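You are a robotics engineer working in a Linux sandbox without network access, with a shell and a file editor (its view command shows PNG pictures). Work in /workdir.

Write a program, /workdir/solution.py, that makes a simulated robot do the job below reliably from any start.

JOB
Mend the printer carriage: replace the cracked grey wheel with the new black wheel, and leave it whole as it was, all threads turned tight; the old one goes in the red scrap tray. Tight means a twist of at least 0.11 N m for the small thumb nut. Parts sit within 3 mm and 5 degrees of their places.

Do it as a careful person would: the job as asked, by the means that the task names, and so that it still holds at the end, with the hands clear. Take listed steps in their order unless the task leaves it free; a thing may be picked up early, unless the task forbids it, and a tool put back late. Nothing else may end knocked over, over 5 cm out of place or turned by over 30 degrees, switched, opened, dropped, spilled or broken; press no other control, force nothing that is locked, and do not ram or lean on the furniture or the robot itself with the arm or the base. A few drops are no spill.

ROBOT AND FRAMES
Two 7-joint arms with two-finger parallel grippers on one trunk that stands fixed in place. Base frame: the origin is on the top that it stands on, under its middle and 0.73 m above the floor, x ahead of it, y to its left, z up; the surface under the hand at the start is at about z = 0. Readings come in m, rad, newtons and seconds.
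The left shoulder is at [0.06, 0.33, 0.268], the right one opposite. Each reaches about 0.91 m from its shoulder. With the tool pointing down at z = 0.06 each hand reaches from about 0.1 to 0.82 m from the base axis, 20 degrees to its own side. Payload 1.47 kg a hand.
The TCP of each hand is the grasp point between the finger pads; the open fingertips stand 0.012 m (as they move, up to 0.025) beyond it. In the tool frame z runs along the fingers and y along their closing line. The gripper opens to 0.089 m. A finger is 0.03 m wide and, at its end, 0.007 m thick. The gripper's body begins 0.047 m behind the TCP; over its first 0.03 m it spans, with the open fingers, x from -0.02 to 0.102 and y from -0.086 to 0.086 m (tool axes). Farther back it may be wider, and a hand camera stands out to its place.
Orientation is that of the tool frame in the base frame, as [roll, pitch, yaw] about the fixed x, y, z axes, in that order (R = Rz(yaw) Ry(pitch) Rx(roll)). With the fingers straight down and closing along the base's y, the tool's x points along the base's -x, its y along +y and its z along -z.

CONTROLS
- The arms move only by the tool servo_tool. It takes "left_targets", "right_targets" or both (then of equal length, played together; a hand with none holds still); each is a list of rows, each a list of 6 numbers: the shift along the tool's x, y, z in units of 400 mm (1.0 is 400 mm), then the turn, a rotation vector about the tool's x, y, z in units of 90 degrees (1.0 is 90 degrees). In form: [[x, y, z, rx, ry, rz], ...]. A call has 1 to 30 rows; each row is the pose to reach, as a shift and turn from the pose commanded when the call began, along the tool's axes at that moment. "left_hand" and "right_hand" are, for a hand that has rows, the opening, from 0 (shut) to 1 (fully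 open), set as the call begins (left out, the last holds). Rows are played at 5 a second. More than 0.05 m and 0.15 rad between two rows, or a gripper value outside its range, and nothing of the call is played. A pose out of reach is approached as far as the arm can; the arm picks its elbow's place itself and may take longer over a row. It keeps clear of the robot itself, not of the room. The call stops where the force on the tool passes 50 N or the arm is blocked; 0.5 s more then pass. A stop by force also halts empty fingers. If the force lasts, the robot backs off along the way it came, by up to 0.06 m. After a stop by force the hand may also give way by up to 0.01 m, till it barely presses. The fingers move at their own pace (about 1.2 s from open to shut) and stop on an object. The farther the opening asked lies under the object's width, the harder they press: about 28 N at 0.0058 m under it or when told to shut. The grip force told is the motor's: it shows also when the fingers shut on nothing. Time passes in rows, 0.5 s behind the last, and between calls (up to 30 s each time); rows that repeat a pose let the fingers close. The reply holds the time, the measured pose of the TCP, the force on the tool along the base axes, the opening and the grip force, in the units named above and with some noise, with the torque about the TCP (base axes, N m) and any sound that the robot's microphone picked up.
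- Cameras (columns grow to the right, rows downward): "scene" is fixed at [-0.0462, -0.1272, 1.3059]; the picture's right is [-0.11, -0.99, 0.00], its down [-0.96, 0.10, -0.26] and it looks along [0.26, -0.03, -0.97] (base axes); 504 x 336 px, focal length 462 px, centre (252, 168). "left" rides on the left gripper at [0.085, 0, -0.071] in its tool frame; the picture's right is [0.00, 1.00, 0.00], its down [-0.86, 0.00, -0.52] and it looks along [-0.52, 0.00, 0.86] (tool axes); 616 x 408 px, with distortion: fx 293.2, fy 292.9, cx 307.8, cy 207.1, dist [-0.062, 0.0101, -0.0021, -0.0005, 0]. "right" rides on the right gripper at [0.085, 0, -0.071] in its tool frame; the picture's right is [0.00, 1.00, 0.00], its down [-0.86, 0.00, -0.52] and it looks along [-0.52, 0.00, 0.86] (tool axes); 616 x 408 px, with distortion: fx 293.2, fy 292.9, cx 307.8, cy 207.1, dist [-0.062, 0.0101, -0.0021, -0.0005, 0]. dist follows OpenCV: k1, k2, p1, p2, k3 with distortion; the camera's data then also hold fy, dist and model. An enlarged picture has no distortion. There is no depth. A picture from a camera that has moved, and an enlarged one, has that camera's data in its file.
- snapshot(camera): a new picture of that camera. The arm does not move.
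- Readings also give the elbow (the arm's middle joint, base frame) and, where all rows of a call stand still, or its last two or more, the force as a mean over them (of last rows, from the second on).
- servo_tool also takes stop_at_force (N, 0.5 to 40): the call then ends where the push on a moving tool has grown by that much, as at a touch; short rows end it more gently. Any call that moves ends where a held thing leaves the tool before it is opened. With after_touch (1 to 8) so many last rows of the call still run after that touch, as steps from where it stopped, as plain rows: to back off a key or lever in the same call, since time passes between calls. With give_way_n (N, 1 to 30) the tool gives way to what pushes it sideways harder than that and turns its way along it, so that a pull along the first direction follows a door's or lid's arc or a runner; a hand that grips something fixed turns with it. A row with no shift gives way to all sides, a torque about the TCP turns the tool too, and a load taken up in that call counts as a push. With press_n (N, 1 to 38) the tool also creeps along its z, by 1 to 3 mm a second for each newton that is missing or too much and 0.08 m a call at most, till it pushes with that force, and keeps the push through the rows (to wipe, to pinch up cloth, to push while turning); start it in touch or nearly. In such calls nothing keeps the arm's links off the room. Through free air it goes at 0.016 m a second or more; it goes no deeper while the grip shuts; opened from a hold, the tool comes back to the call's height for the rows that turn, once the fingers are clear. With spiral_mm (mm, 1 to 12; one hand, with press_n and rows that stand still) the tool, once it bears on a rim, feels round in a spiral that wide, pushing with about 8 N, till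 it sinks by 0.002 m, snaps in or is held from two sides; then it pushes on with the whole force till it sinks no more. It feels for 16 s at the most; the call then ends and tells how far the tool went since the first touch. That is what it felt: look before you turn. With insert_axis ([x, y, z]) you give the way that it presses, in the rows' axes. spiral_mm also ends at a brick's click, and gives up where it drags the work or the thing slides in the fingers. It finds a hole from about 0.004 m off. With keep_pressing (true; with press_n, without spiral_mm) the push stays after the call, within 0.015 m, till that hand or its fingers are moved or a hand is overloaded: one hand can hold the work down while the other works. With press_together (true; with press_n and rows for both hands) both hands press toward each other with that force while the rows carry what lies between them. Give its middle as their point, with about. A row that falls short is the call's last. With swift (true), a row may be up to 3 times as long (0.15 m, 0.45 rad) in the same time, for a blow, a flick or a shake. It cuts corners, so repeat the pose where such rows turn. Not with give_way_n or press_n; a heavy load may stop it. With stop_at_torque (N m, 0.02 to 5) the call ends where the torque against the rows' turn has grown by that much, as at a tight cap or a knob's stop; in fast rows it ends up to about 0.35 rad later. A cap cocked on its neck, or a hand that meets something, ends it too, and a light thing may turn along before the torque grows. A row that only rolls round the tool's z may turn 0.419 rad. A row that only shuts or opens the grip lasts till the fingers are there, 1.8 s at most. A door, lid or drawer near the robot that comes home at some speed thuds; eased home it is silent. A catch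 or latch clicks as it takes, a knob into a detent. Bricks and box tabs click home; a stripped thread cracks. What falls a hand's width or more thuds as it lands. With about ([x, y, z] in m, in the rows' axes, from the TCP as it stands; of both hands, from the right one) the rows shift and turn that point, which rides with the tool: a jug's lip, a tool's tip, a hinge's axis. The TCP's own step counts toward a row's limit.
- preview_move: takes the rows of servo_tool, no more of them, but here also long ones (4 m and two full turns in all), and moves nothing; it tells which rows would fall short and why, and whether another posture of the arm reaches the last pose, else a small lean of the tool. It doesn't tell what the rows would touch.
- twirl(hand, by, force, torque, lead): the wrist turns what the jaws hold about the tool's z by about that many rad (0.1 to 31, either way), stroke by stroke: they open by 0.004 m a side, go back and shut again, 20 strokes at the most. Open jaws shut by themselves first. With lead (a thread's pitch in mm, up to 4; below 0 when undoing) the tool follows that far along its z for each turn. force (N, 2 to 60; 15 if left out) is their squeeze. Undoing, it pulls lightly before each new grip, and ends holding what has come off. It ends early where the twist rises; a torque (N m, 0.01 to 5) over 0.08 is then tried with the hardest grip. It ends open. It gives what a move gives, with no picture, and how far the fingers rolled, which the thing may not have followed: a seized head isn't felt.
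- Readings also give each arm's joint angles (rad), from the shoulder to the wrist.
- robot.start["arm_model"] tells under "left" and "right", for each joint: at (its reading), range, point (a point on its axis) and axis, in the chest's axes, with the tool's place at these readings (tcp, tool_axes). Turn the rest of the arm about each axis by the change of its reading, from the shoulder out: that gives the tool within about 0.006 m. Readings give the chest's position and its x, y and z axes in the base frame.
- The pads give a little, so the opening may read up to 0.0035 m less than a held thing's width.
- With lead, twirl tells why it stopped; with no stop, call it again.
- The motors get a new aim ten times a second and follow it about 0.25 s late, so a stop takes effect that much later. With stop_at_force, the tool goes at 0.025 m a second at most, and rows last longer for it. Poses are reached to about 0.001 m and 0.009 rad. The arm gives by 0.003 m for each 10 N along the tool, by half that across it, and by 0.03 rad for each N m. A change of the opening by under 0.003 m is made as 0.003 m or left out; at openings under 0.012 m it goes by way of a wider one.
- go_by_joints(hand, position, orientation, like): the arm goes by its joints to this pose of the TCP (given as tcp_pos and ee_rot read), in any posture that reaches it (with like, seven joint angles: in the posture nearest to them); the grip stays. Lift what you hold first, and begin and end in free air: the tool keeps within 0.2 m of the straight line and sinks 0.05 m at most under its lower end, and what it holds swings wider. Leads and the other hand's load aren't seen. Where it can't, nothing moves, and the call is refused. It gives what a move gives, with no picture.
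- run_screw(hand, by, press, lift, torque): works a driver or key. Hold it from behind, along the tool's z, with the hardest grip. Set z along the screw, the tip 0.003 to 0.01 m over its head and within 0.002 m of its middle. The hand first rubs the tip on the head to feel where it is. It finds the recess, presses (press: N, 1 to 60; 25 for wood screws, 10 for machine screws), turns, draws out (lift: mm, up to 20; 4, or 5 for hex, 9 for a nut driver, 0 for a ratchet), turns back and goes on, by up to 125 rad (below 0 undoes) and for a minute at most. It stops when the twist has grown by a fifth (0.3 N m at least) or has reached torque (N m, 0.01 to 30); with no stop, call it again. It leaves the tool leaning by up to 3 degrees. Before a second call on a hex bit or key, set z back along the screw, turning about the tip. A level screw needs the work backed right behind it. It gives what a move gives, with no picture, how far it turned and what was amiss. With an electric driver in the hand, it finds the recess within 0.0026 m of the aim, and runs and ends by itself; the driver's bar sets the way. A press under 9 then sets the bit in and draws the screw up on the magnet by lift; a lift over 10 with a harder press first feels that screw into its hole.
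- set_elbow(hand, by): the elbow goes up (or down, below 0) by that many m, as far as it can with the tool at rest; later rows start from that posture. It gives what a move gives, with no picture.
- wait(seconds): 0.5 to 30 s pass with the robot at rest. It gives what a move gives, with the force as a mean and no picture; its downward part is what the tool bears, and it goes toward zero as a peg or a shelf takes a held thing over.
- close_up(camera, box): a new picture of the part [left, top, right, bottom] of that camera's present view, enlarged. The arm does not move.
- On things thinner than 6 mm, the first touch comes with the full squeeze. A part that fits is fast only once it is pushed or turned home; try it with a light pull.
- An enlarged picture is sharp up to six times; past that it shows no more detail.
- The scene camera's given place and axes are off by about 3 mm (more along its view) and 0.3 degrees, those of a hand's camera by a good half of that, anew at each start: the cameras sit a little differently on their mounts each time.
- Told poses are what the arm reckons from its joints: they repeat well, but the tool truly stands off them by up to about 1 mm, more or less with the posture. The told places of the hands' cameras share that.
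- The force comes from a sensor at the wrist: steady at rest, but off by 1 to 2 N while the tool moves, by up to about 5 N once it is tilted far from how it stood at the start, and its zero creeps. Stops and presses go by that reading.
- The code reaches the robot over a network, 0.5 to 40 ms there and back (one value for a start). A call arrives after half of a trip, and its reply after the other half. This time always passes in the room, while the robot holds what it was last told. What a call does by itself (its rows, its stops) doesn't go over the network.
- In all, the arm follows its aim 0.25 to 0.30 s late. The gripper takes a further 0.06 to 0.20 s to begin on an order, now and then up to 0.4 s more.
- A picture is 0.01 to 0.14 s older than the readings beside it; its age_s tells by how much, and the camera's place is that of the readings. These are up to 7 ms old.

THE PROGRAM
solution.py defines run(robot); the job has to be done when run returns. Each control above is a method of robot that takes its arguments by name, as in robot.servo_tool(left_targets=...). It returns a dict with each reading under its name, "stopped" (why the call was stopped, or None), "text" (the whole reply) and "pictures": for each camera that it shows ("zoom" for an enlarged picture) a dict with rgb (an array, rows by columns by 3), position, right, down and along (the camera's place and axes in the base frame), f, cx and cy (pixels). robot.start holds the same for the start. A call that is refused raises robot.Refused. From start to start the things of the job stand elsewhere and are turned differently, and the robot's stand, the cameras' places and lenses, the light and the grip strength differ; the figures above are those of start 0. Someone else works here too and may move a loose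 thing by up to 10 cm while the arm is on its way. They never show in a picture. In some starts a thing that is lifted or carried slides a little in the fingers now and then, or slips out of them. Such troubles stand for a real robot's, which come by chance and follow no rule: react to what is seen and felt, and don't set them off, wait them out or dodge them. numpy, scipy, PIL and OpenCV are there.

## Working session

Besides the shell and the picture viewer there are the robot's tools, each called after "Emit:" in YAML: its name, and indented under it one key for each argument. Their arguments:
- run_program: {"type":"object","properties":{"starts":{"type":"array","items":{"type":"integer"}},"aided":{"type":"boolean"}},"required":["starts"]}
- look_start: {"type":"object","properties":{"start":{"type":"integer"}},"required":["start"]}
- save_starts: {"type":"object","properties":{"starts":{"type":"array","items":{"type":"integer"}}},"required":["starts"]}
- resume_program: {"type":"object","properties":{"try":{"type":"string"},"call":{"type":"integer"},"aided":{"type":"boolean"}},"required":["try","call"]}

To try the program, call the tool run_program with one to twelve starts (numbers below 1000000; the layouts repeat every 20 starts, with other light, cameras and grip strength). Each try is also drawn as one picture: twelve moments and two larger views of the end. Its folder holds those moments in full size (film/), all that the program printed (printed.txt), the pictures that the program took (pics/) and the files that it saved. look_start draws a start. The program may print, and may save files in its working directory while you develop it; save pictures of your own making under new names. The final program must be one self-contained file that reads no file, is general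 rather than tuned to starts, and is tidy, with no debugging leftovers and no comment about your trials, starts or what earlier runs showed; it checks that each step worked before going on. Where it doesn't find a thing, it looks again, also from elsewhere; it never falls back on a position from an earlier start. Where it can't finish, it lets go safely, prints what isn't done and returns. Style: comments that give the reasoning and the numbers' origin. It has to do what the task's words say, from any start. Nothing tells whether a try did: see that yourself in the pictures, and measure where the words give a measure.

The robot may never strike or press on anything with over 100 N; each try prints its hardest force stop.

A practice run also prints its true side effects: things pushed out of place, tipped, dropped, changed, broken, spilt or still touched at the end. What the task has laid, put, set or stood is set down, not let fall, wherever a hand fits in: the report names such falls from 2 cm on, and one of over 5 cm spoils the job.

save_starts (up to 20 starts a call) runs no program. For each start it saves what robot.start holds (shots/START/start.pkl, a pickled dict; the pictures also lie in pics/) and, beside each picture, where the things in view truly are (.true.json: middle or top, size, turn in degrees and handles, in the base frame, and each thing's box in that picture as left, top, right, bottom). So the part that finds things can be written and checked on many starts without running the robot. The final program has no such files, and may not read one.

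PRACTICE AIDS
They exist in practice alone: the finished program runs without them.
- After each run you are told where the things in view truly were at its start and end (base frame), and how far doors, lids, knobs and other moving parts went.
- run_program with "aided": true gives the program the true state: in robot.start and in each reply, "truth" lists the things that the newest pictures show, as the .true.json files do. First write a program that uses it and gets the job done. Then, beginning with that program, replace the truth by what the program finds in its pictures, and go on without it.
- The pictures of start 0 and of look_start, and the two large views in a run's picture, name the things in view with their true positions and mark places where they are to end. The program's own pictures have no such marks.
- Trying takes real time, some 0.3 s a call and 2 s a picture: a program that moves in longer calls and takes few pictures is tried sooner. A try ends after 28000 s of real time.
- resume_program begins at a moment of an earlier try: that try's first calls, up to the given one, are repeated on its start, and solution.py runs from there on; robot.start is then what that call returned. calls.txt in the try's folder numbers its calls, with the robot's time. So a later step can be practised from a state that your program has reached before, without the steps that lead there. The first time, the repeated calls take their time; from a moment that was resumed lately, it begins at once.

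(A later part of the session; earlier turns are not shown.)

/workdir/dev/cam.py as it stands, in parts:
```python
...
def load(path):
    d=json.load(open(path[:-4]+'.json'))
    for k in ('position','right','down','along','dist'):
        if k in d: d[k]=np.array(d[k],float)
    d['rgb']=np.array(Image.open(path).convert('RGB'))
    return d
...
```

```bash
cd /workdir; cat src/j_job.py
```

```text
# ----------------------------------------------------------------------------
# The job. Each step begins from the state that the bench is in, so a step that failed can be run again.
# ----------------------------------------------------------------------------

RUN_GRIP, RUN_OPEN = 0.020, 0.028  # short jaw moves for running a nut; they still squeeze it with 20 N
RUN_SINK = 0.0004  # aiming this much low keeps the joints' steps from lifting the carriage by its nut
TIGHT = 0.165  # N m: half as much again as the 0.11 asked for


class Job(Bench):
    def __init__(self, robot):
        super().__init__(robot)
        self.worker = None   # the arm that takes the carriage apart
        self.holding = None  # the plan by which the other arm is at the carriage
        self.home = None     # where the carriage stood before it was touched
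        self.cramped = []    # poses at which the hands lacked room for it
        self.loose, self.tight = [], []

    def steps(self):
        """(what it is for, how it is done), in the order of the leaflet's assembly, backward and then forward."""
        steps = [("find the carriage, the new wheel and the tray", self.find_all), ("break the nuts loose", self.loosen)]
        steps += [(f"take off the {part.name}", functools.partial(self.take_off, part)) for part in (*self.nuts, self.plate)]
        steps += [("tell the cracked wheel from the others", self.pick_out_old), ("scrap the cracked wheel", self.scrap)]
        steps += [(f"put on the {part.name}", functools.partial(self.put_on, part)) for part in (self.new, self.plate, *self.nuts)]
        return steps + [("turn the nuts tight", self.tighten), ("put the carriage back in its place", self.go_home),
                        ("see that the cracked wheel is in the tray", self.scrap)]

    def find_all(self):
        for arm in self.arms:
            arm.move(at(arm.position, max(arm.position[2], HIGH_Z)))
        for _ in range(3):
            self.survey()
            if not self.missing():
                return
        raise Stuck(f"the {self.missing()[0].name} is nowhere to be seen")

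    # ---- picking up and setting down

    def grasps(self, arm, thing, pose, sides=(1, -1), style=UPRIGHT, rise=0.045):
        """The clear tool poses for taking a thing at a pose; its neighbours on the carriage leave room all round."""
        if thing is self.plate:  # the fingers can only move away from where its limbs meet
            sides = [side for side in sides if side * style[1] >= 0]
        skip = [thing, self.carriage] if pose[2] > 0.04 else [thing]
        # The plate's better side comes first: with its bar toward the camera, all three holes are in view.
        return [tool for side in sides[:1 if thing.round else 2] for tool in arm.clear_poses(
            [tool_pose(p, thing.grasp(side, style)) for p in thing.spun(pose)], thing.opening, skip, rise)]

    def grab(self, thing, pose):
        arm = self.arm
        arm.grip(thing.width - SQUEEZE)
        if not -0.004 < arm.width - thing.width < 0.003:
            thing.foot, thing.last_seen = None, pose[:2]  # if it was thought to be on a stud, that has to be seen anew
            raise Stuck(f"the fingers didn't shut on the {thing.name}")
        arm.span = thing.width
        # The jaws have drawn it to their middle.
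        origin, axes = grasp_of(pose, arm.position, arm.frame)
        arm.carry(thing, arm.load_pose((origin - [0, (origin + axes @ thing.pinch)[1], 0], axes)))

    def pick_up(self, thing, arm, sides=(1, -1), style=UPRIGHT):
        """Picks a thing up from the table. Tells whether the hand had room for that."""
        def poses():
            return self.grasps(arm, thing, thing.pose, sides, style)

        if not poses():
            return False
        self.employ(arm)
        try:
            position, frame = self.approach(thing, poses, thing.opening)
            self.come_down(position, frame, thing, 0.035)
        except Cramped:
            self.let_go()
            return False
        self.grab(thing, thing.pose)
        arm.move(position + 0.01 * UP - 0.03 * frame[:, 2])
        return True

    def pick_up_anyhow(self, thing, arms):
        """Picks a thing up in the plainest grasp that is clear."""
        self.room.allow_for(placed(thing.pose, thing.pinch), thing.width / 2)
        try:
            for pinch, style, arm in itertools.product(thing.pinches(), STYLES, arms):
                thing.pinch_at(*pinch)
                if self.pick_up(thing, arm, style=style):
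                    return
        finally:
            thing.pinch_at(*thing.usual_pinch)
        if thing.gap_to(placed(self.carriage.pose, self.carriage.corners(5))).min() < 0.03:
            self.make_room(thing)
        raise Stuck(f"neither hand gets at the {thing.name}")

    def take(self, thing, arm, sides, style):
        """Picks a thing up in a certain grasp; by way of a better place if it lies awkwardly for that."""
        for _ in range(3):
            if self.pick_up(thing, arm, sides, style):
                return
            self.pick_up_anyhow(thing, (arm, arm.other))
            self.park(arm, sides, style)
        raise Stuck(f"the {arm.name} hand doesn't get at the {thing.name}")

    def turn_over(self, part, arm):
        """Turns a part that lies wrong about the jaws' closing line, till it topples the rest of the way by itself.

        At the table the hand can lean from -40 degrees, where its camera gets low, to 65; 0.02 m higher, to 75.
        """
        if part is self.plate:  # 115 degrees stand it on its bar's edge, well past its tipping point
            take, side, leave, beside = (np.radians(-40), -0.008), 1, (np.radians(75), 0.0), (0, 0.018, 0.02)
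        else:                   # 75 degrees bring a disc from its top onto its side, and from there onto its foot
            take, side, leave, beside = (np.radians(-10), -0.009), -1, (np.radians(65), -0.009), (0, 0, 0)
        self.take(part, arm, (-1,), take)
        part.lay("on its side" if part.round else "upright")
        origin, axes = part.grasp(side, leave)
        arm.grasp = origin - axes @ beside, axes  # where it will come to lie
        self.park(arm, *([] if part.lying == "upright" else [(-1,), take]), look=False)
        self.let_go()
        self.inspect(part, upright_pose(part.pose, 0.0, part.pose[5]))

    def fetch(self, thing, arm, sides=(1, -1)):
        """Gets a thing from the table into an arm's upright hand, the right way up; unless it is back on its stud."""
        for _ in range(6):
            self.find(thing)
            if thing.foot is not None:
                return
            if thing.lying == "upright":
                return self.take(thing, arm, sides, UPRIGHT)
            self.turn_over(thing, arm)
        raise Stuck(f"the {thing.name} won't lie the right way up")

    def lower(self, margin, level):
        """Lowers the load from about `margin` over a level till it bears there; lets go, and draws back."""
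        arm, part = self.arm, self.arm.load
        if not arm.feel_down(margin + 0.012):
            raise Stuck(f"there is nothing to bear the {part.name}")
        pose, arm.load = arm.load_pose(), None
        part.pose = upright_pose(pose, np.clip(pose[2], level - 0.0015, level + 0.0015), pose[5])
        arm.grip(part.opening)
        arm.shift(-0.04 * arm.frame[:, 2])

    def park(self, taker=None, sides=(1, -1), style=UPRIGHT, look=True):
        """Sets the load down on bare table near the carriage, where `taker` can pick it up again."""
        arm, part = self.arm, self.arm.load
        middle = (part.corners().min(0) + part.corners().max(0)) / 2 * [1, 1, 0]
        radius = np.linalg.norm((part.corners() - middle)[:, :2], axis=1).max()
        spots = np.array([(x, y, 0.008) for x in np.arange(0.12, 0.6, 0.02) for y in np.arange(-0.44, 0.45, 0.02)])
        # The open fingers reach 0.032 m from their middle, and need to pass by the neighbours.
        spots = spots[(self.room.gap_to(spots) > radius + 0.032) & ~on_robot(spots[:, :2], self.feet, radius + 0.12)]
        # The carriage may yet swing round and creep: its corners then sweep 0.08 m from its middle.
        near = arm.position if self.carriage.pose is None else placed(self.carriage.pose, at(DECK_MIDDLE, 0))
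        away = np.linalg.norm(spots[:, :2] - near[:2], axis=1)
        # Within 0.26 m of a column, a hand that rises from the table comes up under that arm's shoulder.
        awkward = 0.3 * ramp(cdist(spots[:, :2], self.feet).min(1), 0.26, 0.14) + 0.5 * np.abs(spots[:, 0] - OPEN_MIDDLE[0])
        spots = spots[np.argsort(away + awkward + (away < 0.08 + radius + 0.032))]

        def goals():
            for spot in spots:
                poses = [upright_pose(spot - rot_z(yaw) @ middle, 0.0, yaw) for yaw in ALL_ROUND]
                for position, frame in arm.clear_poses([tool_pose(p, arm.grasp) for p in poses], part.opening)[:8]:
                    pose = upright_pose(position + frame @ arm.grasp[0], 0.0, yaw_of(frame @ arm.grasp[1]))
                    if self.grasps(taker or arm, part, pose, sides, style):
                        yield position + 0.035 * UP, frame

        if not arm.travel(itertools.islice(goals(), 60)):
            raise Stuck(f"there is no free place for the {part.name}")
        # It may have slid or turned in the fingers; once that is seen, it can be levelled and brought nearer.
        place = arm.load_pose()
        margin = 0.004 + 2 * arm.doubt if look and self.see_in_hand() else 0.015
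        arm.move(*tool_pose(upright_pose(place, margin, arm.load_pose()[5]), arm.grasp), stop_at_force=6)
        self.lower(margin, 0.0)

    def put_down(self):
        for arm in (arm for arm in self.arms if arm.load):
            self.employ(arm)
            self.park()

    # ---- the carriage as a whole

    def carrying_holds(self, pose):
        """The (arm, grasp, pinch) that get at the carriage at a pose: upright ones and the nearer arm first.

        Close to a shoulder the hand has to lean. It may do so far over the carriage's low front; over its back,
        0.2 rad leave 0.007 m between the gripper's body and the nuts. If the deck can't be had, a tight nut is a handle.
        """
        carriage, holds = self.carriage, []
        arms = sorted(self.arms, key=lambda arm: -arm.side * pose[1])
        by_deck = [(carriage.usual_pinch, lean) for lean in (UPRIGHT, (0.2, 0), (-0.2, 0), (0.35, 0), (0.52, -0.006))]
        by_nut = [((at(STUDS[nut.stud], NUT_SEAT + TIP_ABOVE), nut.width, turn), UPRIGHT)
                  for nut in self.tight for turn in (0, np.pi / 2)]
        for ways in (by_deck, by_nut):
            for (pinch, lean), side, arm in itertools.product(ways, (1, -1), arms):
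                carriage.pinch_at(*pinch)
                grasp = carriage.grasp(side, side * np.array(lean))
                if arm.clear_poses([tool_pose(pose, grasp)], carriage.opening, [carriage], 0.07):
                    holds.append((arm, grasp, pinch))
            if holds:
                break
        return holds

    def route(self, start, target, holds):
        """(which of the holds, poses) for carrying the carriage low over the table, or None."""
        carriage = self.carriage
        change = np.r_[(target - start)[:2], 0, 0, 0, wrap(target[5] - start[5])]
        across = np.array([-change[1], change[0], 0, 0, 0, 0])
        for bend in (0, 1, -1, 2, -2) if np.linalg.norm(across) > 0.06 else (0,):  # straight, else in a bow
            way = [start + k * change + bend * k * (1 - k) * across for k in np.linspace(0, 1, 9)]
            gaps = [self.room.gap_to(placed(pose, carriage.corners(5)), [carriage]).min() for pose in way]
            if min(gaps) < min(0.01, gaps[0], max(gaps[-1], 0)) - 0.002:
                continue
            for index, (arm, grasp, pinch) in enumerate(holds):
                carriage.pinch_at(*pinch)
                poses = [tool_pose(pose, grasp) for pose in way]
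                if all(arm.clear_poses([pose], carriage.opening, [carriage], 0.07) for pose in poses[::-1]):
                    if np.ptp([arm.kinematics.inverse(*pose)[6] for pose in poses]) < np.pi:
                        return index, way
        return None

    def shift(self, arm, grasp, pinch, way):
        """Carries the carriage along a route, 0.004 m over the table."""
        carriage = self.carriage
        carriage.pinch_at(*pinch)
        self.employ(arm)
        position, frame = self.approach(carriage, lambda: [tool_pose(carriage.pose, grasp)], carriage.opening)
        if not same_place(carriage.pose, way[0], 0.015, 0.15):
            raise Stuck("the carriage was moved")
        self.home = carriage.pose if self.home is None else self.home
        self.come_down(position, frame, carriage, 0.06)
        self.grab(carriage, carriage.pose)
        stops = [arm.aim, (position + 0.004 * UP, frame)]
        stops += [tool_pose(upright_pose(pose, arm.table_z + 0.004, pose[5]), arm.grasp) for pose in way[1:]]
        if arm.follow([pose for a, b in zip(stops, stops[1:]) for pose in line(*a, *b, 0.01)], stop_at_force=8):
            raise Stuck("the carriage met something")
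        self.let_go()

    def carry_to(self, targets, suits=lambda pose: True):
        """Shifts the carriage to the first of some poses that suits and has a route. Tells whether there was one."""
        holds = self.carrying_holds(self.carriage.pose)
        for target in itertools.takewhile(lambda _: holds, targets):
            while (route := self.route(self.carriage.pose, target, holds)) and suits(target):
                index, way = route
                try:
                    self.shift(*holds.pop(index), way)
                    self.look_at_carriage()
                    return True
                except Cramped:
                    self.let_go()
        return False

    def free_poses(self):
        """Other poses at which the carriage would stand clear of everything, the nearest first."""
        return [pose for pose in nearby_poses(self.carriage.pose, 0.05, 0.5) if not on_robot(pose[None, :2], self.feet, 0.15)[0]
                and self.room.gap_to(placed(pose, self.carriage.corners(5)), [self.carriage]).min() > 0.015]

    def go_home(self):
        """Back to where it stood, or as near as the things round that place allow."""
        self.look_at_carriage()
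        near = [self.home] + [pose for pose in nearby_poses(self.home, 0.015, 0.17) if same_place(pose, self.home, 0.03, 0.36)]
        if not same_place(self.carriage.pose, self.home, 0.015, 0.2) and not self.carry_to(near):
            # No one hold does for both ends, so it goes by way of a pose at which the hand can take it anew.
            if self.carry_to(self.free_poses()[:100], lambda pose: self.route(pose, self.home, self.carrying_holds(pose))):
                self.carry_to(near)
        if not same_place(self.carriage.pose, self.home, 0.04, 0.45):
            raise Stuck("the carriage isn't back in its place")
< truncated lines 262-316 >
...er.width - width < 0.003:
            raise Stuck("the fingers didn't shut on the deck")

    def let_go(self):
        """Brings the hands clear: empty jaws open and draw back, and a hand at the deck goes to rest."""
        arm, holder = self.arm, self.holding and self.holding.worker.other
        if holder:
            holder.grip(FULL_OPEN)
        if arm.load is self.carriage:
            arm.feel_down(0.008)
            pose, arm.load = arm.load_pose(), None
            self.carriage.pose = upright_pose(pose, arm.table_z, pose[5])
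        if arm.position[2] < CARRY_Z - 0.01:
            if not arm.load and arm.width < FULL_OPEN - 0.002:
                arm.grip(arm.width + 0.012 if arm.width > 0.04 else max(arm.width, 0.034))
            arm.shift(-0.02 * arm.frame[:, 2])
            arm.move(at(arm.position, max(arm.position[2], CARRY_Z)))
        if holder:
            holder.other.rest()
            holder.move(*holder.kinematics.forward(self.holding.before)[:2], step=0.012)
            self.holding = None
            self.employ(holder.other)

    # ---- nuts

    def over_nut(self, nut, roll):
        """The pose for wrenching a nut, `roll` from the middle of the room that the holding hand leaves."""
        def poses():
            yaw = self.carriage.pose[5] + self.holding.yaws[nut.stud] - roll
            return [(self.on_stud(nut)[:3] + GRIP_RISE * UP, tool_frame(yaw))]

        return self.approach(self.carriage, poses, NUT_OPEN)

    def loosen(self):
        self.hold(SWING)
        for nut in (nut for nut in self.nuts if nut not in self.loose):
            position, frame = self.over_nut(nut, WRENCH_ROLL / 2)
            self.come_down(position, frame, self.carriage)
            for _ in range(4):
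                self.arm.twirl(-0.5, 60, 0.5)
                self.arm.settle(position, frame, NUT_OPEN)
                # The fingers may have slipped round a nut that stayed tight; a loose one turns with 0.02 N m.
                self.arm.grip(RUN_GRIP)
                stiff = self.arm.roll(-0.5, step=0.1, stop_at_torque=0.06)
                self.arm.grip(NUT_OPEN)
                if not stiff:
                    self.loose.append(nut)
                    break
                self.arm.settle(position, frame)
            else:
                raise Stuck(f"the {nut.name} doesn't come loose")
        self.let_go()

    def tighten(self):
        self.hold()
        for nut in (nut for nut in self.nuts if nut not in self.tight):
            position, frame = self.over_nut(nut, -WRENCH_ROLL / 2)
            self.come_down(position, frame, self.carriage)
            for _ in range(16):  # over a turn, in case the running ended early
                if "rose to the torque asked for" in self.arm.twirl(0.5, 15, TIGHT):
                    self.tight.append(nut)
                    break
                self.arm.settle(position, frame, NUT_OPEN)
            else:
                raise Stuck(f"the {nut.name} doesn't get tight")
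        self.let_go()

    def free_rolls(self, nut, seed=None):
        """The working arm's stances over a nut, and the first and last of those that it can roll through."""
        stances, other = rolled_stances(self.arm.kinematics, self.on_stud(nut, 0), seed), self.arm.other.stance()
        first, last = free_stroke([min(self.room.gap(s, [self.carriage]), s.gap_to_arm(other)) for s in stances])
        if ROLLS[last] - ROLLS[first] < 1.0:
            raise Cramped(f"there is no room to turn the {nut.name}")
        return stances, first, last

    def mid_stroke(self, nut, foot):
        """Tool poses on a nut, from the middle of its free roll outward."""
        stances, first, last = self.free_rolls(nut)
        order = sorted(range(first, last + 1, 3), key=lambda k: abs(2 * k - first - last))
        return [(self.on_stud(nut, foot)[:3] + GRIP_RISE * UP, stances[k].frame) for k in order]

    def run_nut(self, nut, angle, sink, step=0.4, **options):
        """Runs the nut between the jaws along its thread, in strokes as long as the wrist allows; ends gripping it.

        Each stroke aims `sink` lower than the thread would lead it. Tells whether one was stopped.
        """
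        arm, sense = self.arm, np.sign(angle)
        _, first, last = self.free_rolls(nut, arm.joints)
        now, (begin, end) = arm.joints[6] * arm.kinematics.roll_sense, ROLLS[[first, last]][::int(sense)]
        angle, pressed = abs(angle), 0.0
        while angle > 0.05:
            if (end - now) * sense < min(angle, 0.5):
                back = min(abs(end - begin), angle) - (end - now) * sense
                if arm.roll(-sense * back, RUN_OPEN, -pressed):
                    raise Stuck(f"the {arm.name} hand met something")
                now, pressed = now - sense * back, 0.0
            turn = min(angle, (end - now) * sense, 25 * step)
            if arm.roll(sense * turn, RUN_GRIP, sink - pressed, LEAD, step, **options):
                return True
            now, angle, pressed = now + sense * turn, angle - turn, sink
            nut.foot = float(np.clip(nut.foot - sense * turn * LEAD, NUT_SEAT, NUT_FREE))
        return False

    def unscrew(self, nut):
        arm = self.arm
        position, frame = self.approach(self.carriage, lambda: self.mid_stroke(nut, nut.foot), NUT_OPEN)
        self.come_down(position, frame, self.carriage)
        empty, angle = arm.bearing(), (NUT_FREE - nut.foot) / LEAD + 3.0
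        for _ in range(4):
            if self.run_nut(nut, -angle, RUN_SINK):
                raise Stuck(f"the {arm.name} hand met something")
            # Pulled up, a nut that is still on its thread tips the 3 N carriage; a free one weighs 0.4 N.
            arm.rows([[0, 0, -0.002, 0, 0, 0]])
            free = arm.bearing() > empty - 1.1
            if free:
                self.grab(nut, upright_pose(arm.position, arm.position[2] - GRIP_RISE))
                return self.draw_off(empty)
            arm.rows([[0, 0, 0.0016, 0, 0, 0]])
            angle = 2 * np.pi
        raise Stuck(f"the {nut.name} doesn't come off its thread")

    def screw_down(self, nut):
        """Runs a nut down till it is snug. The jaws are round it."""
        # Where the thread takes hold is known to 2 rad or so; from there on, slow rows keep the late stop small.
        if nut.foot > NUT_SEAT + 3.5 * LEAD:
            self.run_nut(nut, (nut.foot - NUT_SEAT) / LEAD - 3.0, RUN_SINK)
        self.run_nut(nut, 12.0, 0.0012, 0.1, stop_at_torque=0.04)
        self.arm.grip(NUT_OPEN)

    # ---- parts off and on

    def draw_off(self, empty):
        """Lifts the load off its stud, and makes sure that the carriage stays behind."""
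        arm = self.arm
        start, rise = arm.aim[0], STUD_TOP + 0.006 - arm.load_pose()[2]
        for up in (0.004, rise):
            arm.move(start + up * UP, step=0.004)
            if arm.bearing() < empty - 1.6:
                part, foot = arm.load, arm.load_pose()[2] - up
                arm.move(start, step=0.002)
                arm.load, part.foot = None, foot
                raise Stuck(f"the {part.name} takes the carriage with it")
        arm.move(at(start, CARRY_Z))

    def lift_off(self, part):
        """Takes a part off the carriage, if it is on."""
        self.employ(self.worker)
        self.find(part)
        if part.foot is not None and part in self.nuts:
            self.unscrew(part)
        elif part.foot is not None:
            position, frame = self.approach(self.carriage, lambda: self.grasps(self.arm, part, self.on_stud(part)), part.opening)
            self.come_down(position, frame, self.carriage, 0.045)
            empty = self.arm.bearing()
            self.grab(part, self.on_stud(part))
            self.draw_off(empty)

    def take_off(self, part):
        self.lift_off(part)
        if self.arm.load:
            self.park()

    def pick_out_old(self):
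        """The grey tyre is the lightest of the three."""
        self.look_at_carriage()
        view = self.arm.close_up(self.carriage.model, self.carriage.pose, 0.004)
        shades = [tyre_shade(view, upright_pose(spot, spot[2])) for spot in placed(self.carriage.pose, np.c_[STUDS, [WHEEL_SEAT] * 3])]
        if max(shades) < 1.3 * np.median(shades):
            self.arm.roll(-np.copysign(1.2, self.arm.joints[6] * self.arm.kinematics.roll_sense))
            raise Stuck("no wheel looks greyer than the others")
        self.old.stud = self.new.stud = int(np.argmax(shades))

    def in_tray(self):
        """Looks whether the old wheel lies in the tray."""
        if self.old.pose is None or self.old.pose[2] < TRAY_FLOOR / 2 or not self.hover(self.old.pose, 0.16):
            return False
        self.see(self.old, self.old.pose)
        if self.old.pose is None:
            self.tray.pose, self.tray.last_seen = None, self.old.last_seen  # it may have been moved with the tray
            self.find(self.tray)
            self.find(self.old)
        return self.old.pose is not None and self.old.pose[2] > TRAY_FLOOR / 2

    def scrap(self):
        def poses(arm):
            """Over the tray's middle. Close to a shoulder the hand has to lean, and sets the wheel down edge first."""
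            middle = upright_pose(self.tray.pose, TRAY_FLOOR)
            for tilt in (0, 0.2, -0.2, 0.35, -0.35, 0.5, -0.5):
                yield from self.grasps(arm, self.old, middle, style=(tilt, 0.0), rise=0.13)

        if self.old.foot is not None or self.old in self.missing():
            self.lift_off(self.old)
        if self.in_tray():
            return
        self.find(self.tray)
        arm = next((arm for arm in (self.arm, self.arm.other) if any(poses(arm))), self.arm)
        if self.arm.load and arm is not self.arm:
            self.park(arm)
        if not arm.load:
            self.fetch(self.old, arm)
        position, frame = self.approach(self.tray, lambda: poses(arm), self.old.opening)
        self.come_down(position + 0.014 * UP, frame, self.tray, 0.03)
        self.lower(0.014, TRAY_FLOOR)
        if not self.in_tray():
            raise Stuck("the grey wheel isn't in the tray")

    def thread_on(self, part, foot):
        """Lowers the load over its stud till it bears at this height. The jaws stay shut."""
        arm = self.arm

        def poses():
            if part in self.nuts:
                return self.mid_stroke(part, foot)
            targets = [tool_pose(pose, arm.grasp) for pose in part.spun(self.on_stud(part, foot))]
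            return arm.clear_poses(targets, part.opening, [self.carriage])

        _, frame = self.approach(self.carriage, poses, part.opening)
        yaw = yaw_of(frame @ arm.grasp[1]) if part.round else self.carriage.pose[5]
        self.come_down(*tool_pose(upright_pose(self.on_stud(part, 0), STUD_TOP + 0.012, yaw), arm.grasp), self.carriage, 0.0)
        if not self.see_in_hand():
            raise Stuck(f"the {part.name} sits askew in the fingers")
        yaw = arm.load_pose()[5] if part.round else yaw
        position, frame = tool_pose(upright_pose(self.on_stud(part, 0), STUD_TOP + 0.002, yaw), arm.grasp)
        arm.settle(position, frame, stop_at_force=6)
        arm.feel_down(STUD_TOP + 0.004 - foot)
        # A part's height in the fingers is known to 0.002 m; a nut has only 0.0065 m to go, the others 0.024 and more.
        low = self.carriage.pose[2] + foot + (0.002 if part in self.nuts else 0.004)
        if arm.load_pose()[2] > low and arm.feel_in() > low:
            arm.move(at(arm.position, position[2]), step=0.004)
            raise Stuck(f"the {part.name} doesn't go over its stud")
        # The stud may have been drawn along a little; it is where the part is.
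        self.carriage.pose = self.carriage.pose + np.r_[(arm.load_pose() - self.on_stud(part, 0))[:2], np.zeros(4)]
        arm.load, part.foot = None, foot

    def put_on(self, part):
        arm, is_nut = self.worker, part in self.nuts
        if part.foot is not None and not is_nut:  # it has stuck on its way down
            self.lift_off(part)
        elif part.foot is None:
            self.find(self.carriage)
            sides = [side for side in (1, -1) if self.grasps(arm, part, self.on_stud(part, part.seat), [side])]
            self.fetch(part, arm, sides or (1, -1))
        self.employ(arm)
        if arm.load:
            self.thread_on(part, NUT_FREE if is_nut else part.seat)
            arm.grip(part.opening)
            # A nut is gripped anew. Off the wrist's axis it would be dragged round in a circle, and if the push
            # has slid it up the pads, the fingertips would rub on the plate.
            if is_nut:
                arm.settle(self.on_stud(part)[:3] + GRIP_RISE * UP, tool_frame(yaw_of(arm.frame)), stop_at_force=8)
        elif is_nut:
            self.come_down(*self.approach(self.carriage, lambda: self.mid_stroke(part, part.foot), NUT_OPEN), self.carriage)
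        if is_nut:
            self.screw_down(part)
        self.let_go()
        self.look_at_carriage()
        self.see_on_stud(part)
        # A nut's height is seen to 0.0015 m, the plate's to 0.003 m. Tightening brings down what lies a little high.
        if part.foot is None or part.foot > part.seat + (0.0025 if is_nut else 0.005):
            part.last_seen = self.on_stud(part, 0)[:2]
            raise Stuck(f"the {part.name} isn't down on its seat")
        part.foot = part.seat

    # ---- the whole

    def attempt(self, step, tries=9):
        """Runs a step; after a mishap, clears the hands and runs it again."""
        cramped = False
        for tried in range(tries):
            try:
                if tried:
                    self.let_go()
                    self.put_down()
                if tried in (2, 5):
                    self.survey()  # a shadow may have passed for an obstacle
                if cramped and len(self.tight) < len(self.nuts):
                    self.make_room()
                return step()
            except Exception as trouble:  # also a reckoning that fails: the step starts over from what is seen
                print(f"Mishap: {trouble}.")
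                cramped = isinstance(trouble, Cramped)
                if tried == tries - 1:
                    raise

    def clear_away(self):
        """Sets down what is held and brings both arms to rest, as far as that can be done."""
        for action in (self.let_go, self.put_down, self.let_go, self.arm.rest, self.arm.other.rest):
            try:
                action()
            except Exception as trouble:
                print(f"While clearing away: {trouble}.")


def run(robot):
    job = Job(robot)
    steps = job.steps()
    for done, (_, step) in enumerate(steps):
        try:
            job.attempt(step)
        except Exception:
            print("Not done: " + "; ".join(purpose for purpose, _ in steps[done:]) + ".")
            break
    else:
        print("The new wheel is on, the nuts are tight, and the old wheel is in the tray.")
    job.clear_away()
```

```bash
cd /workdir; cat dev/dr.py; echo ----; cat dev/sl.py; echo ----; cat dev/nr.py; echo ---; ls runs/039_start221 runs/040_start221 | head -40; cat dev/ck.sh; python - <<'E'
import json,glob
for f in glob.glob('/workdir/shots/1/pics/*scene*.true.json')+glob.glob('/workdir/shots/1/*scene*.true.json'):
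    for t in json.load(open(f)) if isinstance(json.load(open(f)),list) else json.load(open(f)).get('things',[]): print({k:v for k,v in t.items() if k!='box'})
E
```

```text
"""dr.py RUN..: carriage pose at each checkpoint (middle x,y, yaw)"""
import sys,glob,pickle,re,numpy as np
exec(open('/workdir/dev/off.py').read())
for d in sorted(sum((glob.glob(f'/workdir/runs/{a}*') for a in sys.argv[1:]),[])):
    out=[];last=None
    for f in sorted(glob.glob(d+'/ck*.pkl'),key=lambda f:int(re.search(r'ck(\d+)',f)[1])):
        S=pickle.load(open(f,'rb')); p=[t for t in S['things'] if t.get('name')=='carriage']
        p=p[0]['pose'] if p else S['things'][0]['pose']
        if p is None: continue
        m=placed(p,at(DECK_MIDDLE,0)); cur=np.r_[m[:2]*1000,np.degrees(p[5])]
        if last is None: out.append('(%d,%d,%d)'%tuple(cur))
        else:
            dd=np.linalg.norm(cur[:2]-last[:2]); da=(cur[2]-last[2]+180)%360-180
            out.append('%d/%+d'%(dd,da) if dd>3 or abs(da)>3 else '.')
        last=cur
    print(d[14:],' '.join(out))
----
"""slips: where the hand was, and where the part came to lie"""
import glob,re,sys
import numpy as np
for f in sorted(sum((glob.glob(f'/workdir/runs/{a}*/log.txt') for a in sys.argv[1:]),[])):
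    Ls=open(f).read().split('\n')
    for i,l in enumerate(Ls):
        g=re.search(r'!! the (.*) slipped',l)
        if not g: continue
        P=[m for m in Ls[:i] if ' P ' in m][-2:]; P=[np.array(eval(re.search(r' P (\S+)',m)[1])).round() for m in P]
        key={'wheel':'(?:wh|GW)','nut':'nu','plate':'pl'}[[w for w in g[1].split() if not w.isdigit()][-1]]
        step=[re.search(r'> (\w+)',m)[1] for m in Ls[:i] if re.search(r'> (draw_off|park|thread_on|pick_up|lower|scrap|shift|screw_down)',m)][-1]
        before=[m for m in Ls[:i] if '@' in m][-1]; old=set(re.findall(key+r' (\S+)',before))
        after=[m for m in Ls[i:] if '@' in m][:4]; new=[x for m in after for x in re.findall(key+r' (\S+)',m) if x not in old]
        he=re.search(r'he (\S+)',' '.join(after))
        print(f[14:25],l.split()[0],g[1],step,*[','.join(f'{x:.0f}' for x in p) for p in P],'->',list(dict.fromkeys(new))[:3],'head',he and he[1])
----
"""per nut: spiral?, z at the start and the end of the run, seen foot, twirls"""
import glob,re,sys
for f in sorted(sum((glob.glob(f'/workdir/runs/{a}*/log.txt') for a in sys.argv[1:]),[])):
    Ls=open(f).read().split('\n'); row=[]
    for i,l in enumerate(Ls):
        g=re.search(r'> screw_down +thumb nut (\d)',l)
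        if not g: continue
        sp=any('mm=3' in m for m in Ls[i-6:i]); Z=[]; tq=0
        for m in Ls[i:]:
            if '> let_go' in m: break
            if ' P ' in m: Z.append(float(re.search(r' P \S+,(\S+) ',m)[1])); tq+='torque grew' in m
        seen=[m for m in Ls[i:i+400]]; k=next((k for k,m in enumerate(seen) if '> see_on_stud' in m),None)
        ft=[re.search(r'fit \S+,(\S+) ',m)[1] for m in seen[k:k+8] if '| ' in m and ' fit ' in m][-1:] if k else ''
        row.append(f"n{g[1]}{'S' if sp else ' '} {Z[0]:.0f}>{Z[-1]:.1f}{'q' if tq else '-'} {''.join(ft)}")
    print(f[14:25],' | '.join(row))
---
runs/039_start221:
calls.txt
film
film.png
pics
printed.txt
solution.py

runs/040_start221:
calls.txt
ck0.pkl
ck143.pkl
ck182.pkl
ck220.pkl
ck258.pkl
ck281.pkl
ck285.pkl
ck311.pkl
ck340.pkl
ck369.pkl
ck443.pkl
ck47.pkl
ck490.pkl
ck539.pkl
ck629.pkl
ck633.pkl
film
film.png
log.txt
pics
printed.txt
solution.py
#!/bin/bash
# ck.sh runs/xxx/ckN.pkl : appends the checkpoint to solution.py
python -c "import base64,zlib,sys;print('CK=%r'%base64.b64encode(zlib.compress(open('$1','rb').read())).decode())" >> /workdir/solution.py
{'name': 'print head', 'centre': [0.21, -0.011, 0.044], 'size': [0.08, 0.085, 0.088], 'yaw': -49.0, 'tilt': 0, 'foot_top_z': [0.0, 0.088]}
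{'name': 'black wheel', 'centre': [0.333, -0.068, 0.005], 'size': [0.024, 0.024, 0.01], 'yaw': 130.0, 'tilt': 0, 'foot_top_z': [0.0, 0.01]}
{'name': 'black wheel', 'centre': [0.216, 0.032, 0.059], 'size': [0.024, 0.024, 0.01], 'yaw': -49.0, 'tilt': 0, 'foot_top_z': [0.054, 0.064]}
{'name': 'black wheel', 'centre': [0.253, -0.011, 0.059], 'size': [0.024, 0.024, 0.01], 'yaw': -49.0, 'tilt': 0, 'foot_top_z': [0.054, 0.064]}
{'name': 'back plate', 'centre': [0.218, -0.004, 0.07], 'size': [0.074, 0.06, 0.012], 'yaw': -49.0, 'tilt': 0, 'foot_top_z': [0.064, 0.076]}
{'name': 'small thumb nut', 'centre': [0.202, -0.018, 0.084], 'size': [0.022, 0.022, 0.014], 'yaw': -49.0, 'tilt': 0, 'foot_top_z': [0.077, 0.091]}
{'name': 'small thumb nut', 'centre': [0.216, 0.032, 0.084], 'size': [0.022, 0.022, 0.014], 'yaw': -49.0, 'tilt': 0, 'foot_top_z': [0.077, 0.091]}
{'name': 'small thumb nut', 'centre': [0.253, -0.011, 0.084], 'size': [0.022, 0.022, 0.014], 'yaw': -49.0, 'tilt': 0, 'foot_top_z': [0.077, 0.091]}
{'name': 'cracked grey wheel', 'centre': [0.202, -0.018, 0.059], 'size': [0.024, 0.024, 0.01], 'yaw': -49.0, 'tilt': 0, 'foot_top_z': [0.054, 0.064]}
{'name': 'red scrap tray', 'top': [0.336, -0.215, 0.004], 'size': [0.074, 0.094], 'yaw': 67.0}
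{'name': 'resin bishop', 'centre': [0.445, 0.27, 0.028], 'size': [0.031, 0.031, 0.055], 'yaw': -180.0, 'tilt': 0, 'foot_top_z': [0.0, 0.055]}
{'name': 'resin pawn', 'centre': [0.37, 0.27, 0.022], 'size': [0.026, 0.026, 0.045], 'yaw': -180.0, 'tilt': 0, 'foot_top_z': [0.0, 0.045]}
{'name': 'resin rook', 'centre': [0.425, 0.345, 0.025], 'size': [0.036, 0.036, 0.049], 'yaw': -180.0, 'tilt': 0, 'foot_top_z': [0.0, 0.049]}
{'name': 'leaflet', 'centre': [0.56, -0.177, 0.133], 'size': [0.42, 0.193, 0.265], 'yaw': -91.0, 'tilt': 0, 'foot_top_z': [0.0, 0.265]}
{'name': 'red scrap tray', 'centre': [0.336, -0.215, 0.012], 'size': [0.08, 0.1, 0.024], 'yaw': 67.0, 'tilt': 0, 'foot_top_z': [0.0, 0.024]}
```

```bash
cd /workdir; ls -t /tmp/*.py | head -12; grep -l "221" /tmp/*.py dev/*.py | head; cat src/e_survey.py | sed -n 40,75p
```

```text
/tmp/t8.py
/tmp/e.py
/tmp/t7.py
/tmp/t6.py
/tmp/leaf.py
/tmp/t5.py
/tmp/t4.py
/tmp/t3.py
/tmp/t2.py
/tmp/t1.py
/tmp/solution_039.py
/tmp/t.py
/tmp/t1.py
/tmp/t2.py
/tmp/t4.py

    def __init__(self, points):
        middle = points.mean(0)
        normal = np.linalg.svd(points - middle, full_matrices=False)[2][2]
        self.normal = normal * np.sign(normal[2])
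        self.offset = self.normal @ middle
        self.along = np.cross(UP, self.normal) / np.hypot(*self.normal[:2])
        # The sheet reaches up to 0.03 m beyond its print on each side, and 0.27 m up.
        self.first, self.last = np.percentile(points @ self.along, [0.3, 99.7]) + [-0.03, 0.03]
        # It is 0.42 m wide; if less was seen, the rest lies outward, beyond the pictures.
        missing = max(0.0, 0.45 - (self.last - self.first))
        if self.first + self.last > 0:
            self.last += missing
        else:
            self.first -= missing

    def height(self, xy):
        """Its height over places on the table, 0 beside it."""
        z, along = (self.offset - xy @ self.normal[:2]) / self.normal[2], xy @ self.along[:2]
        return np.where((along > self.first) & (along < self.last) & (z < 0.35), np.clip(z + 0.015, 0, 0.28), 0.0)

    def hides(self, eye, points):
        """Only what lies behind the sheet's plane counts: a part that has rolled against its foot must still show."""
        before, behind = eye @ self.normal - self.offset, points @ self.normal - self.offset
        crossing = eye + (points - eye) * (before / np.where(before == behind, 1, before - behind))[..., None]
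        return (self.height(crossing[..., :2]) > 0) & (crossing[..., 2] < eye[2]) & (before * behind < 0)


def top_views(views, boards, z, likeness):
    """For each view, likeness(colours) laid out on the level z, and a weight that favours steep views."""
    grid = top_grid()
    points = np.dstack([grid, np.full(grid.shape[:2], z)])
    for view in views:
        pixels = view.project(points).astype(np.float32)
        values = cv2.remap(likeness(balanced(view)).astype(np.float32), pixels, None, cv2.INTER_LINEAR)
        hidden = cv2.remap(own_hand(view).astype(np.uint8), pixels, None, cv2.INTER_NEAREST)
```

```bash
cd /workdir; cat /tmp/t1.py | head -30; echo ...; cat /tmp/t4.py | head -30; grep -n "def lay" -B2 -A12 src/d_parts.py; grep -n "def grasp" -A16 src/d_parts.py; grep -n "def allow_for" -A14 src/*.py
```

```text
exec(open('/workdir/dev/off.py').read())
d='/workdir/runs/039_start221/pics/'
fs=sorted([f for f in glob.glob(d+'*.png') if 'zoom' not in f and 'scene' not in f],key=lambda f:int(os.path.basename(f).split('_')[0]))
P=np.array([0.454,-0.106,0.011]); ims=[]; names=[]
for f in fs:
    n=int(os.path.basename(f).split('_')[0])
    if n<1: continue
    v=hview(f); px=v.project(P[None])[0]
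    if not v.inside(px[None],25)[0]: continue
    u,w=px.astype(int); c=cv2.resize(v.rgb[w-24:w+24,u-24:u+24],None,fx=2.5,fy=2.5,interpolation=cv2.INTER_CUBIC)
    cv2.putText(c,str(n),(2,12),0,0.45,(255,255,0)); ims.append(c)
print(len(ims))
ims=ims[:72]
while len(ims)%12: ims.append(ims[0]*0)
Image.fromarray(np.vstack([np.hstack(ims[i:i+12]) for i in range(0,len(ims),12)])).save('/tmp/nut.png')
...
exec(open('/workdir/dev/off.py').read())
d='/workdir/runs/039_start221/pics/'
V=lambda ns,h:[hview(d+f'{n:03d}_{h}.png') for n in ns]
S0=[V([8,10,12,14,16,19,21,23],'left'),V([26,29,31,33,35,37,40,42],'right')]
j=job(1); feet=j.feet
pts=raised_points(S0,feet); B=leaning_boards(pts); j.boards=B
H=height_map(bare_table(S0[0]+S0[1],B,feet,j.things),pts,B)
j.new.pose=None
nut=j.nuts[2]; nut.foot=None
for lying,yaws in (('on its side',range(0,180,11)),('upright',[0])):
  for yaw in yaws:
    j.set_room(H); nut.lay(lying); nut.pose=upright_pose((0.454,-0.106),0,np.radians(yaw))
    j.room.allow_for(placed(nut.pose,nut.pinch),nut.width/2); ok=[]
    for (i,pinch),style in itertools.product(enumerate(nut.pinches()),STYLES):
        nut.pinch_at(*pinch)
        n=len(j.grasps(j.arms[1],nut,nut.pose,(1,-1),style))
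        if n: ok.append((i,int(round(np.degrees(style[0]))),style[1],n))
    nut.pinch_at(*nut.usual_pinch)
    nut.pinch_at(*nut.usual_pinch); t=len(j.grasps(j.arms[1],nut,nut.pose,(-1,),(np.radians(-10),-0.009)))
    print(lying,yaw,'turn-over grasp',t,len(ok),ok[:2])
69-        self.pinch_at(*self.usual_pinch)
70-
71:    def lay(self, lying):
72-        """Takes on the boxes and the outline that it has when it lies that way. On its side, its top faces -y."""
73-        blocks, self.model = self.shapes[lying]
74-        self.lying, self.blocks = lying, np.array(blocks, float)
75-        self.round = (self.kind == "nut" or "wheel" in self.kind) and lying != "on its side"
76-
77-    def pinch_at(self, pinch, width, turn):
78-        """Sets where the fingertips go, how wide it is there, and how far the closing line is turned from its x."""
79-        self.pinch, self.width, self.pinch_turn = np.array(pinch, float), width, turn
80-        self.opening = min(width + 0.012, FULL_OPEN)
81-
82-    def pinches(self):
83-        """The usual one, and those across it: the plate by an end of its bar, a disc on its side by its faces.
52:def grasp_of(pose, position, frame):
53-    return (pose[:3] - position) @ frame, frame.T @ turned(pose)
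54-
55-
56-def same_place(a, b, distance, angle):
57-    return np.linalg.norm(a[:2] - b[:2]) < distance and abs(wrap(a[5] - b[5])) < angle
58-
59-
60-class Thing:
61-    """One of the job's things: the boxes that it fills, its outline, and where and how wide it is pinched."""
62-
63-    def __init__(self, name, kind, shapes, width=0.0, pinch=(0, 0, TIP_ABOVE), seat=0.0, stud=0):
64-        self.name, self.kind, self.shapes, self.usual_pinch = name, kind, shapes, (pinch, width, 0.0)
65-        self.seat, self.stud = seat, stud   # its place on the carriage
66-        self.foot = None                    # its height on the carriage, while it is on
67-        self.pose = self.last_seen = None   # its pose while it stands by itself and is known; else where to look
68-        self.lay("upright")
--
101:    def grasp(self, side=1, style=UPRIGHT):
102-        """The camera to one side of the closing line or the other, and the fingers' lowest corners at its pinch."""
103-        tilt, along_pads = style
104-        frame = tool_frame(side * np.pi / 2 + self.pinch_turn, tilt)
105-        tips = self.pinch + (0.015 * abs(np.sin(tilt)) + along_pads * np.sin(tilt)) * UP
106-        if self.lying == "upside down" or tilt * along_pads > 0:  # its wide part is lower, or the pads' edge higher
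107-            tips -= TIP_ABOVE / 2 * UP
108-        return np.array([along_pads, 0, tip_length(self.width)]) - tips @ frame, frame.T
109-
110-    def spun(self, pose):
111-        """The poses that look the same."""
112-        return [np.r_[pose[:5], yaw] for yaw in ALL_ROUND] if self.round else [pose]
src/c_room.py:113:    def allow_for(self, middle, radius):
src/c_room.py-114-        """The map is drawn wide. Round a part that lies within its margin, takes back what the part takes up."""
src/c_room.py-115-        lacking = radius + 0.002 - self.mapped_gap(middle[None])[0]
src/c_room.py-116-        if lacking > 0:
src/c_room.py-117-            cells = MAP_LOW + (np.moveaxis(np.indices(MAP_SHAPE), 0, -1) + 0.5) * MAP_CELL
src/c_room.py-118-            self.field += lacking * ramp(np.linalg.norm(cells - middle, axis=-1), 0.14, 0.08)
src/c_room.py-119-
src/c_room.py-120-    def gap_to(self, points, skip=()):
src/c_room.py-121-        gaps = [self.mapped_gap(points),
src/c_room.py-122-                # The mast between the arms: its foot, its flat head and the pole that leans back from it.
src/c_room.py-123-                np.maximum(np.hypot(points[:, 0], points[:, 1]) - 0.052, points[:, 2] - 0.09),
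src/c_room.py-124-                box_gap(points, np.array([-0.13, -0.026, 0.085]), np.array([0.076, 0.026, 0.109])),
src/c_room.py-125-                rod_gap(points, (-0.005, 0, 0.11), (-0.20, 0, 0.70), 0.028)]
src/c_room.py-126-        gaps += [thing.gap_to(points) for thing in self.things if thing.pose is not None and thing not in skip]
src/c_room.py-127-        return np.min(gaps, axis=0)
```

```bash
cd /workdir; head -3 runs/039_start221/calls.txt | cut -c1-200; python - <<'E'
import re
L=open('/workdir/runs/039_start221/calls.txt').read().split('\n')
out=[]
for l in L[640:900]:
    out.append(re.sub(r'\s+',' ',l)[:34].replace('servo_tool','se').replace('close_up','CU').replace('snapshot','SN').replace('go_by_joints','GO'))
s=''
last=None
for o in out:
    m=re.match(r'\s*(\d+)\D+([\d.]+)\D*?(se|CU|SN|GO|twirl|wait)',o)
    if not m: s+=' ?'+o; continue
    if m[3]!=last: s+=f' {m[1]}{m[3]}'
    last=m[3]
print(s[:2500])
E
```

```text
1 1.5 s servo_tool
2 2.9 s servo_tool
3 8.1 s go_by_joints
 641se 644CU 645se 646CU 647se 648CU 649se 651CU 652se 661CU 662se 664SN 665se 666SN 667se 668SN 669se 672CU 673se 674CU 675se 676CU 677se 679CU 680se 682CU 683se 685SN 686se 687SN 688se 689SN 690se 693CU 694se 695CU 696se 698CU 699se 701CU 702se 704SN 705se 706SN 707se 708SN 709se 712CU 713se 714CU 715se 716CU 717GO 720se 722CU 723se 724CU 725se 726CU 727se 728CU 729GO 731se 732SN 733se 734SN 735se 736SN 737se 738SN 739se 740SN 741se 742SN 743se 744SN 745se 746SN 747GO 748se 749SN 750se 751SN 752se 753SN 754se 755SN 756se 757SN 758se 759SN 760se 761SN 762se 763SN 764se 767CU 768SN 769se 771CU 772se 780GO 782se 783SN 784se 785SN 786se 787SN 788se 789SN 790se 791SN 792se 793SN 794se 795SN 796se 797SN 798GO 799se 800SN 801se 802SN 803se 804SN 805se 806SN 807se 808SN 809se 810SN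 811se 812SN 813se 814SN 815se 818CU 819se 831CU 832se 834CU 835se 837SN 838se 839SN 840se 841SN 842se 845CU 846se 848CU 849se 861CU 862se 864CU 865se 867SN 868se 869SN 870se 871SN 872se 875CU 876se 877CU 878se 880CU 881se 883CU 884se 886SN 887se 888SN 889se 890SN 891se 894CU 895se 897CU 898se
```

```bash
cd /workdir; python - <<'E'
import re
L=open('/workdir/runs/039_start221/calls.txt').read().split('\n')
s='';last=None
for l in L[520:670]:
    m=re.match(r'(\d+) ([\d.]+) s (\w+)',l)
    k={'servo_tool':'se','close_up':'CU','snapshot':'SN','go_by_joints':'GO'}.get(m[3],m[3])
    if k!=last: s+=f' {m[1]}{k}'
    last=k
print(s)
E
cat > /tmp/t9.py <<'E'
exec(open('/workdir/dev/off.py').read())
d='/workdir/runs/039_start221/pics/'
fs=sorted([f for f in glob.glob(d+'*.png') if 'scene' not in f],key=lambda f:int(os.path.basename(f).split('_')[0]))
print([os.path.basename(f)[:-4] for f in fs if 590<int(os.path.basename(f).split('_')[0])<690])
E
python /tmp/t9.py
```

```text
 521se 524CU 525se 526CU 527se 528CU 529se 531CU 532se 551CU 552se 553CU 554se 556CU 557se 567CU 568se 570SN 571se 572SN 573se 574SN 575se 577CU 578se 579CU 580se 582CU 583se 601CU 602se 604CU 605se 613CU 614se 618CU 619se 644CU 645se 646CU 647se 648CU 649se 651CU 652se 661CU 662se 664SN 665se 666SN 667se 668SN 669se
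['607_zoom', '609_zoom', '613_zoom', '624_zoom', '627_right', '629_right', '631_right', '634_zoom', '636_zoom', '640_zoom', '659_zoom', '662_zoom', '672_zoom', '677_zoom']
```

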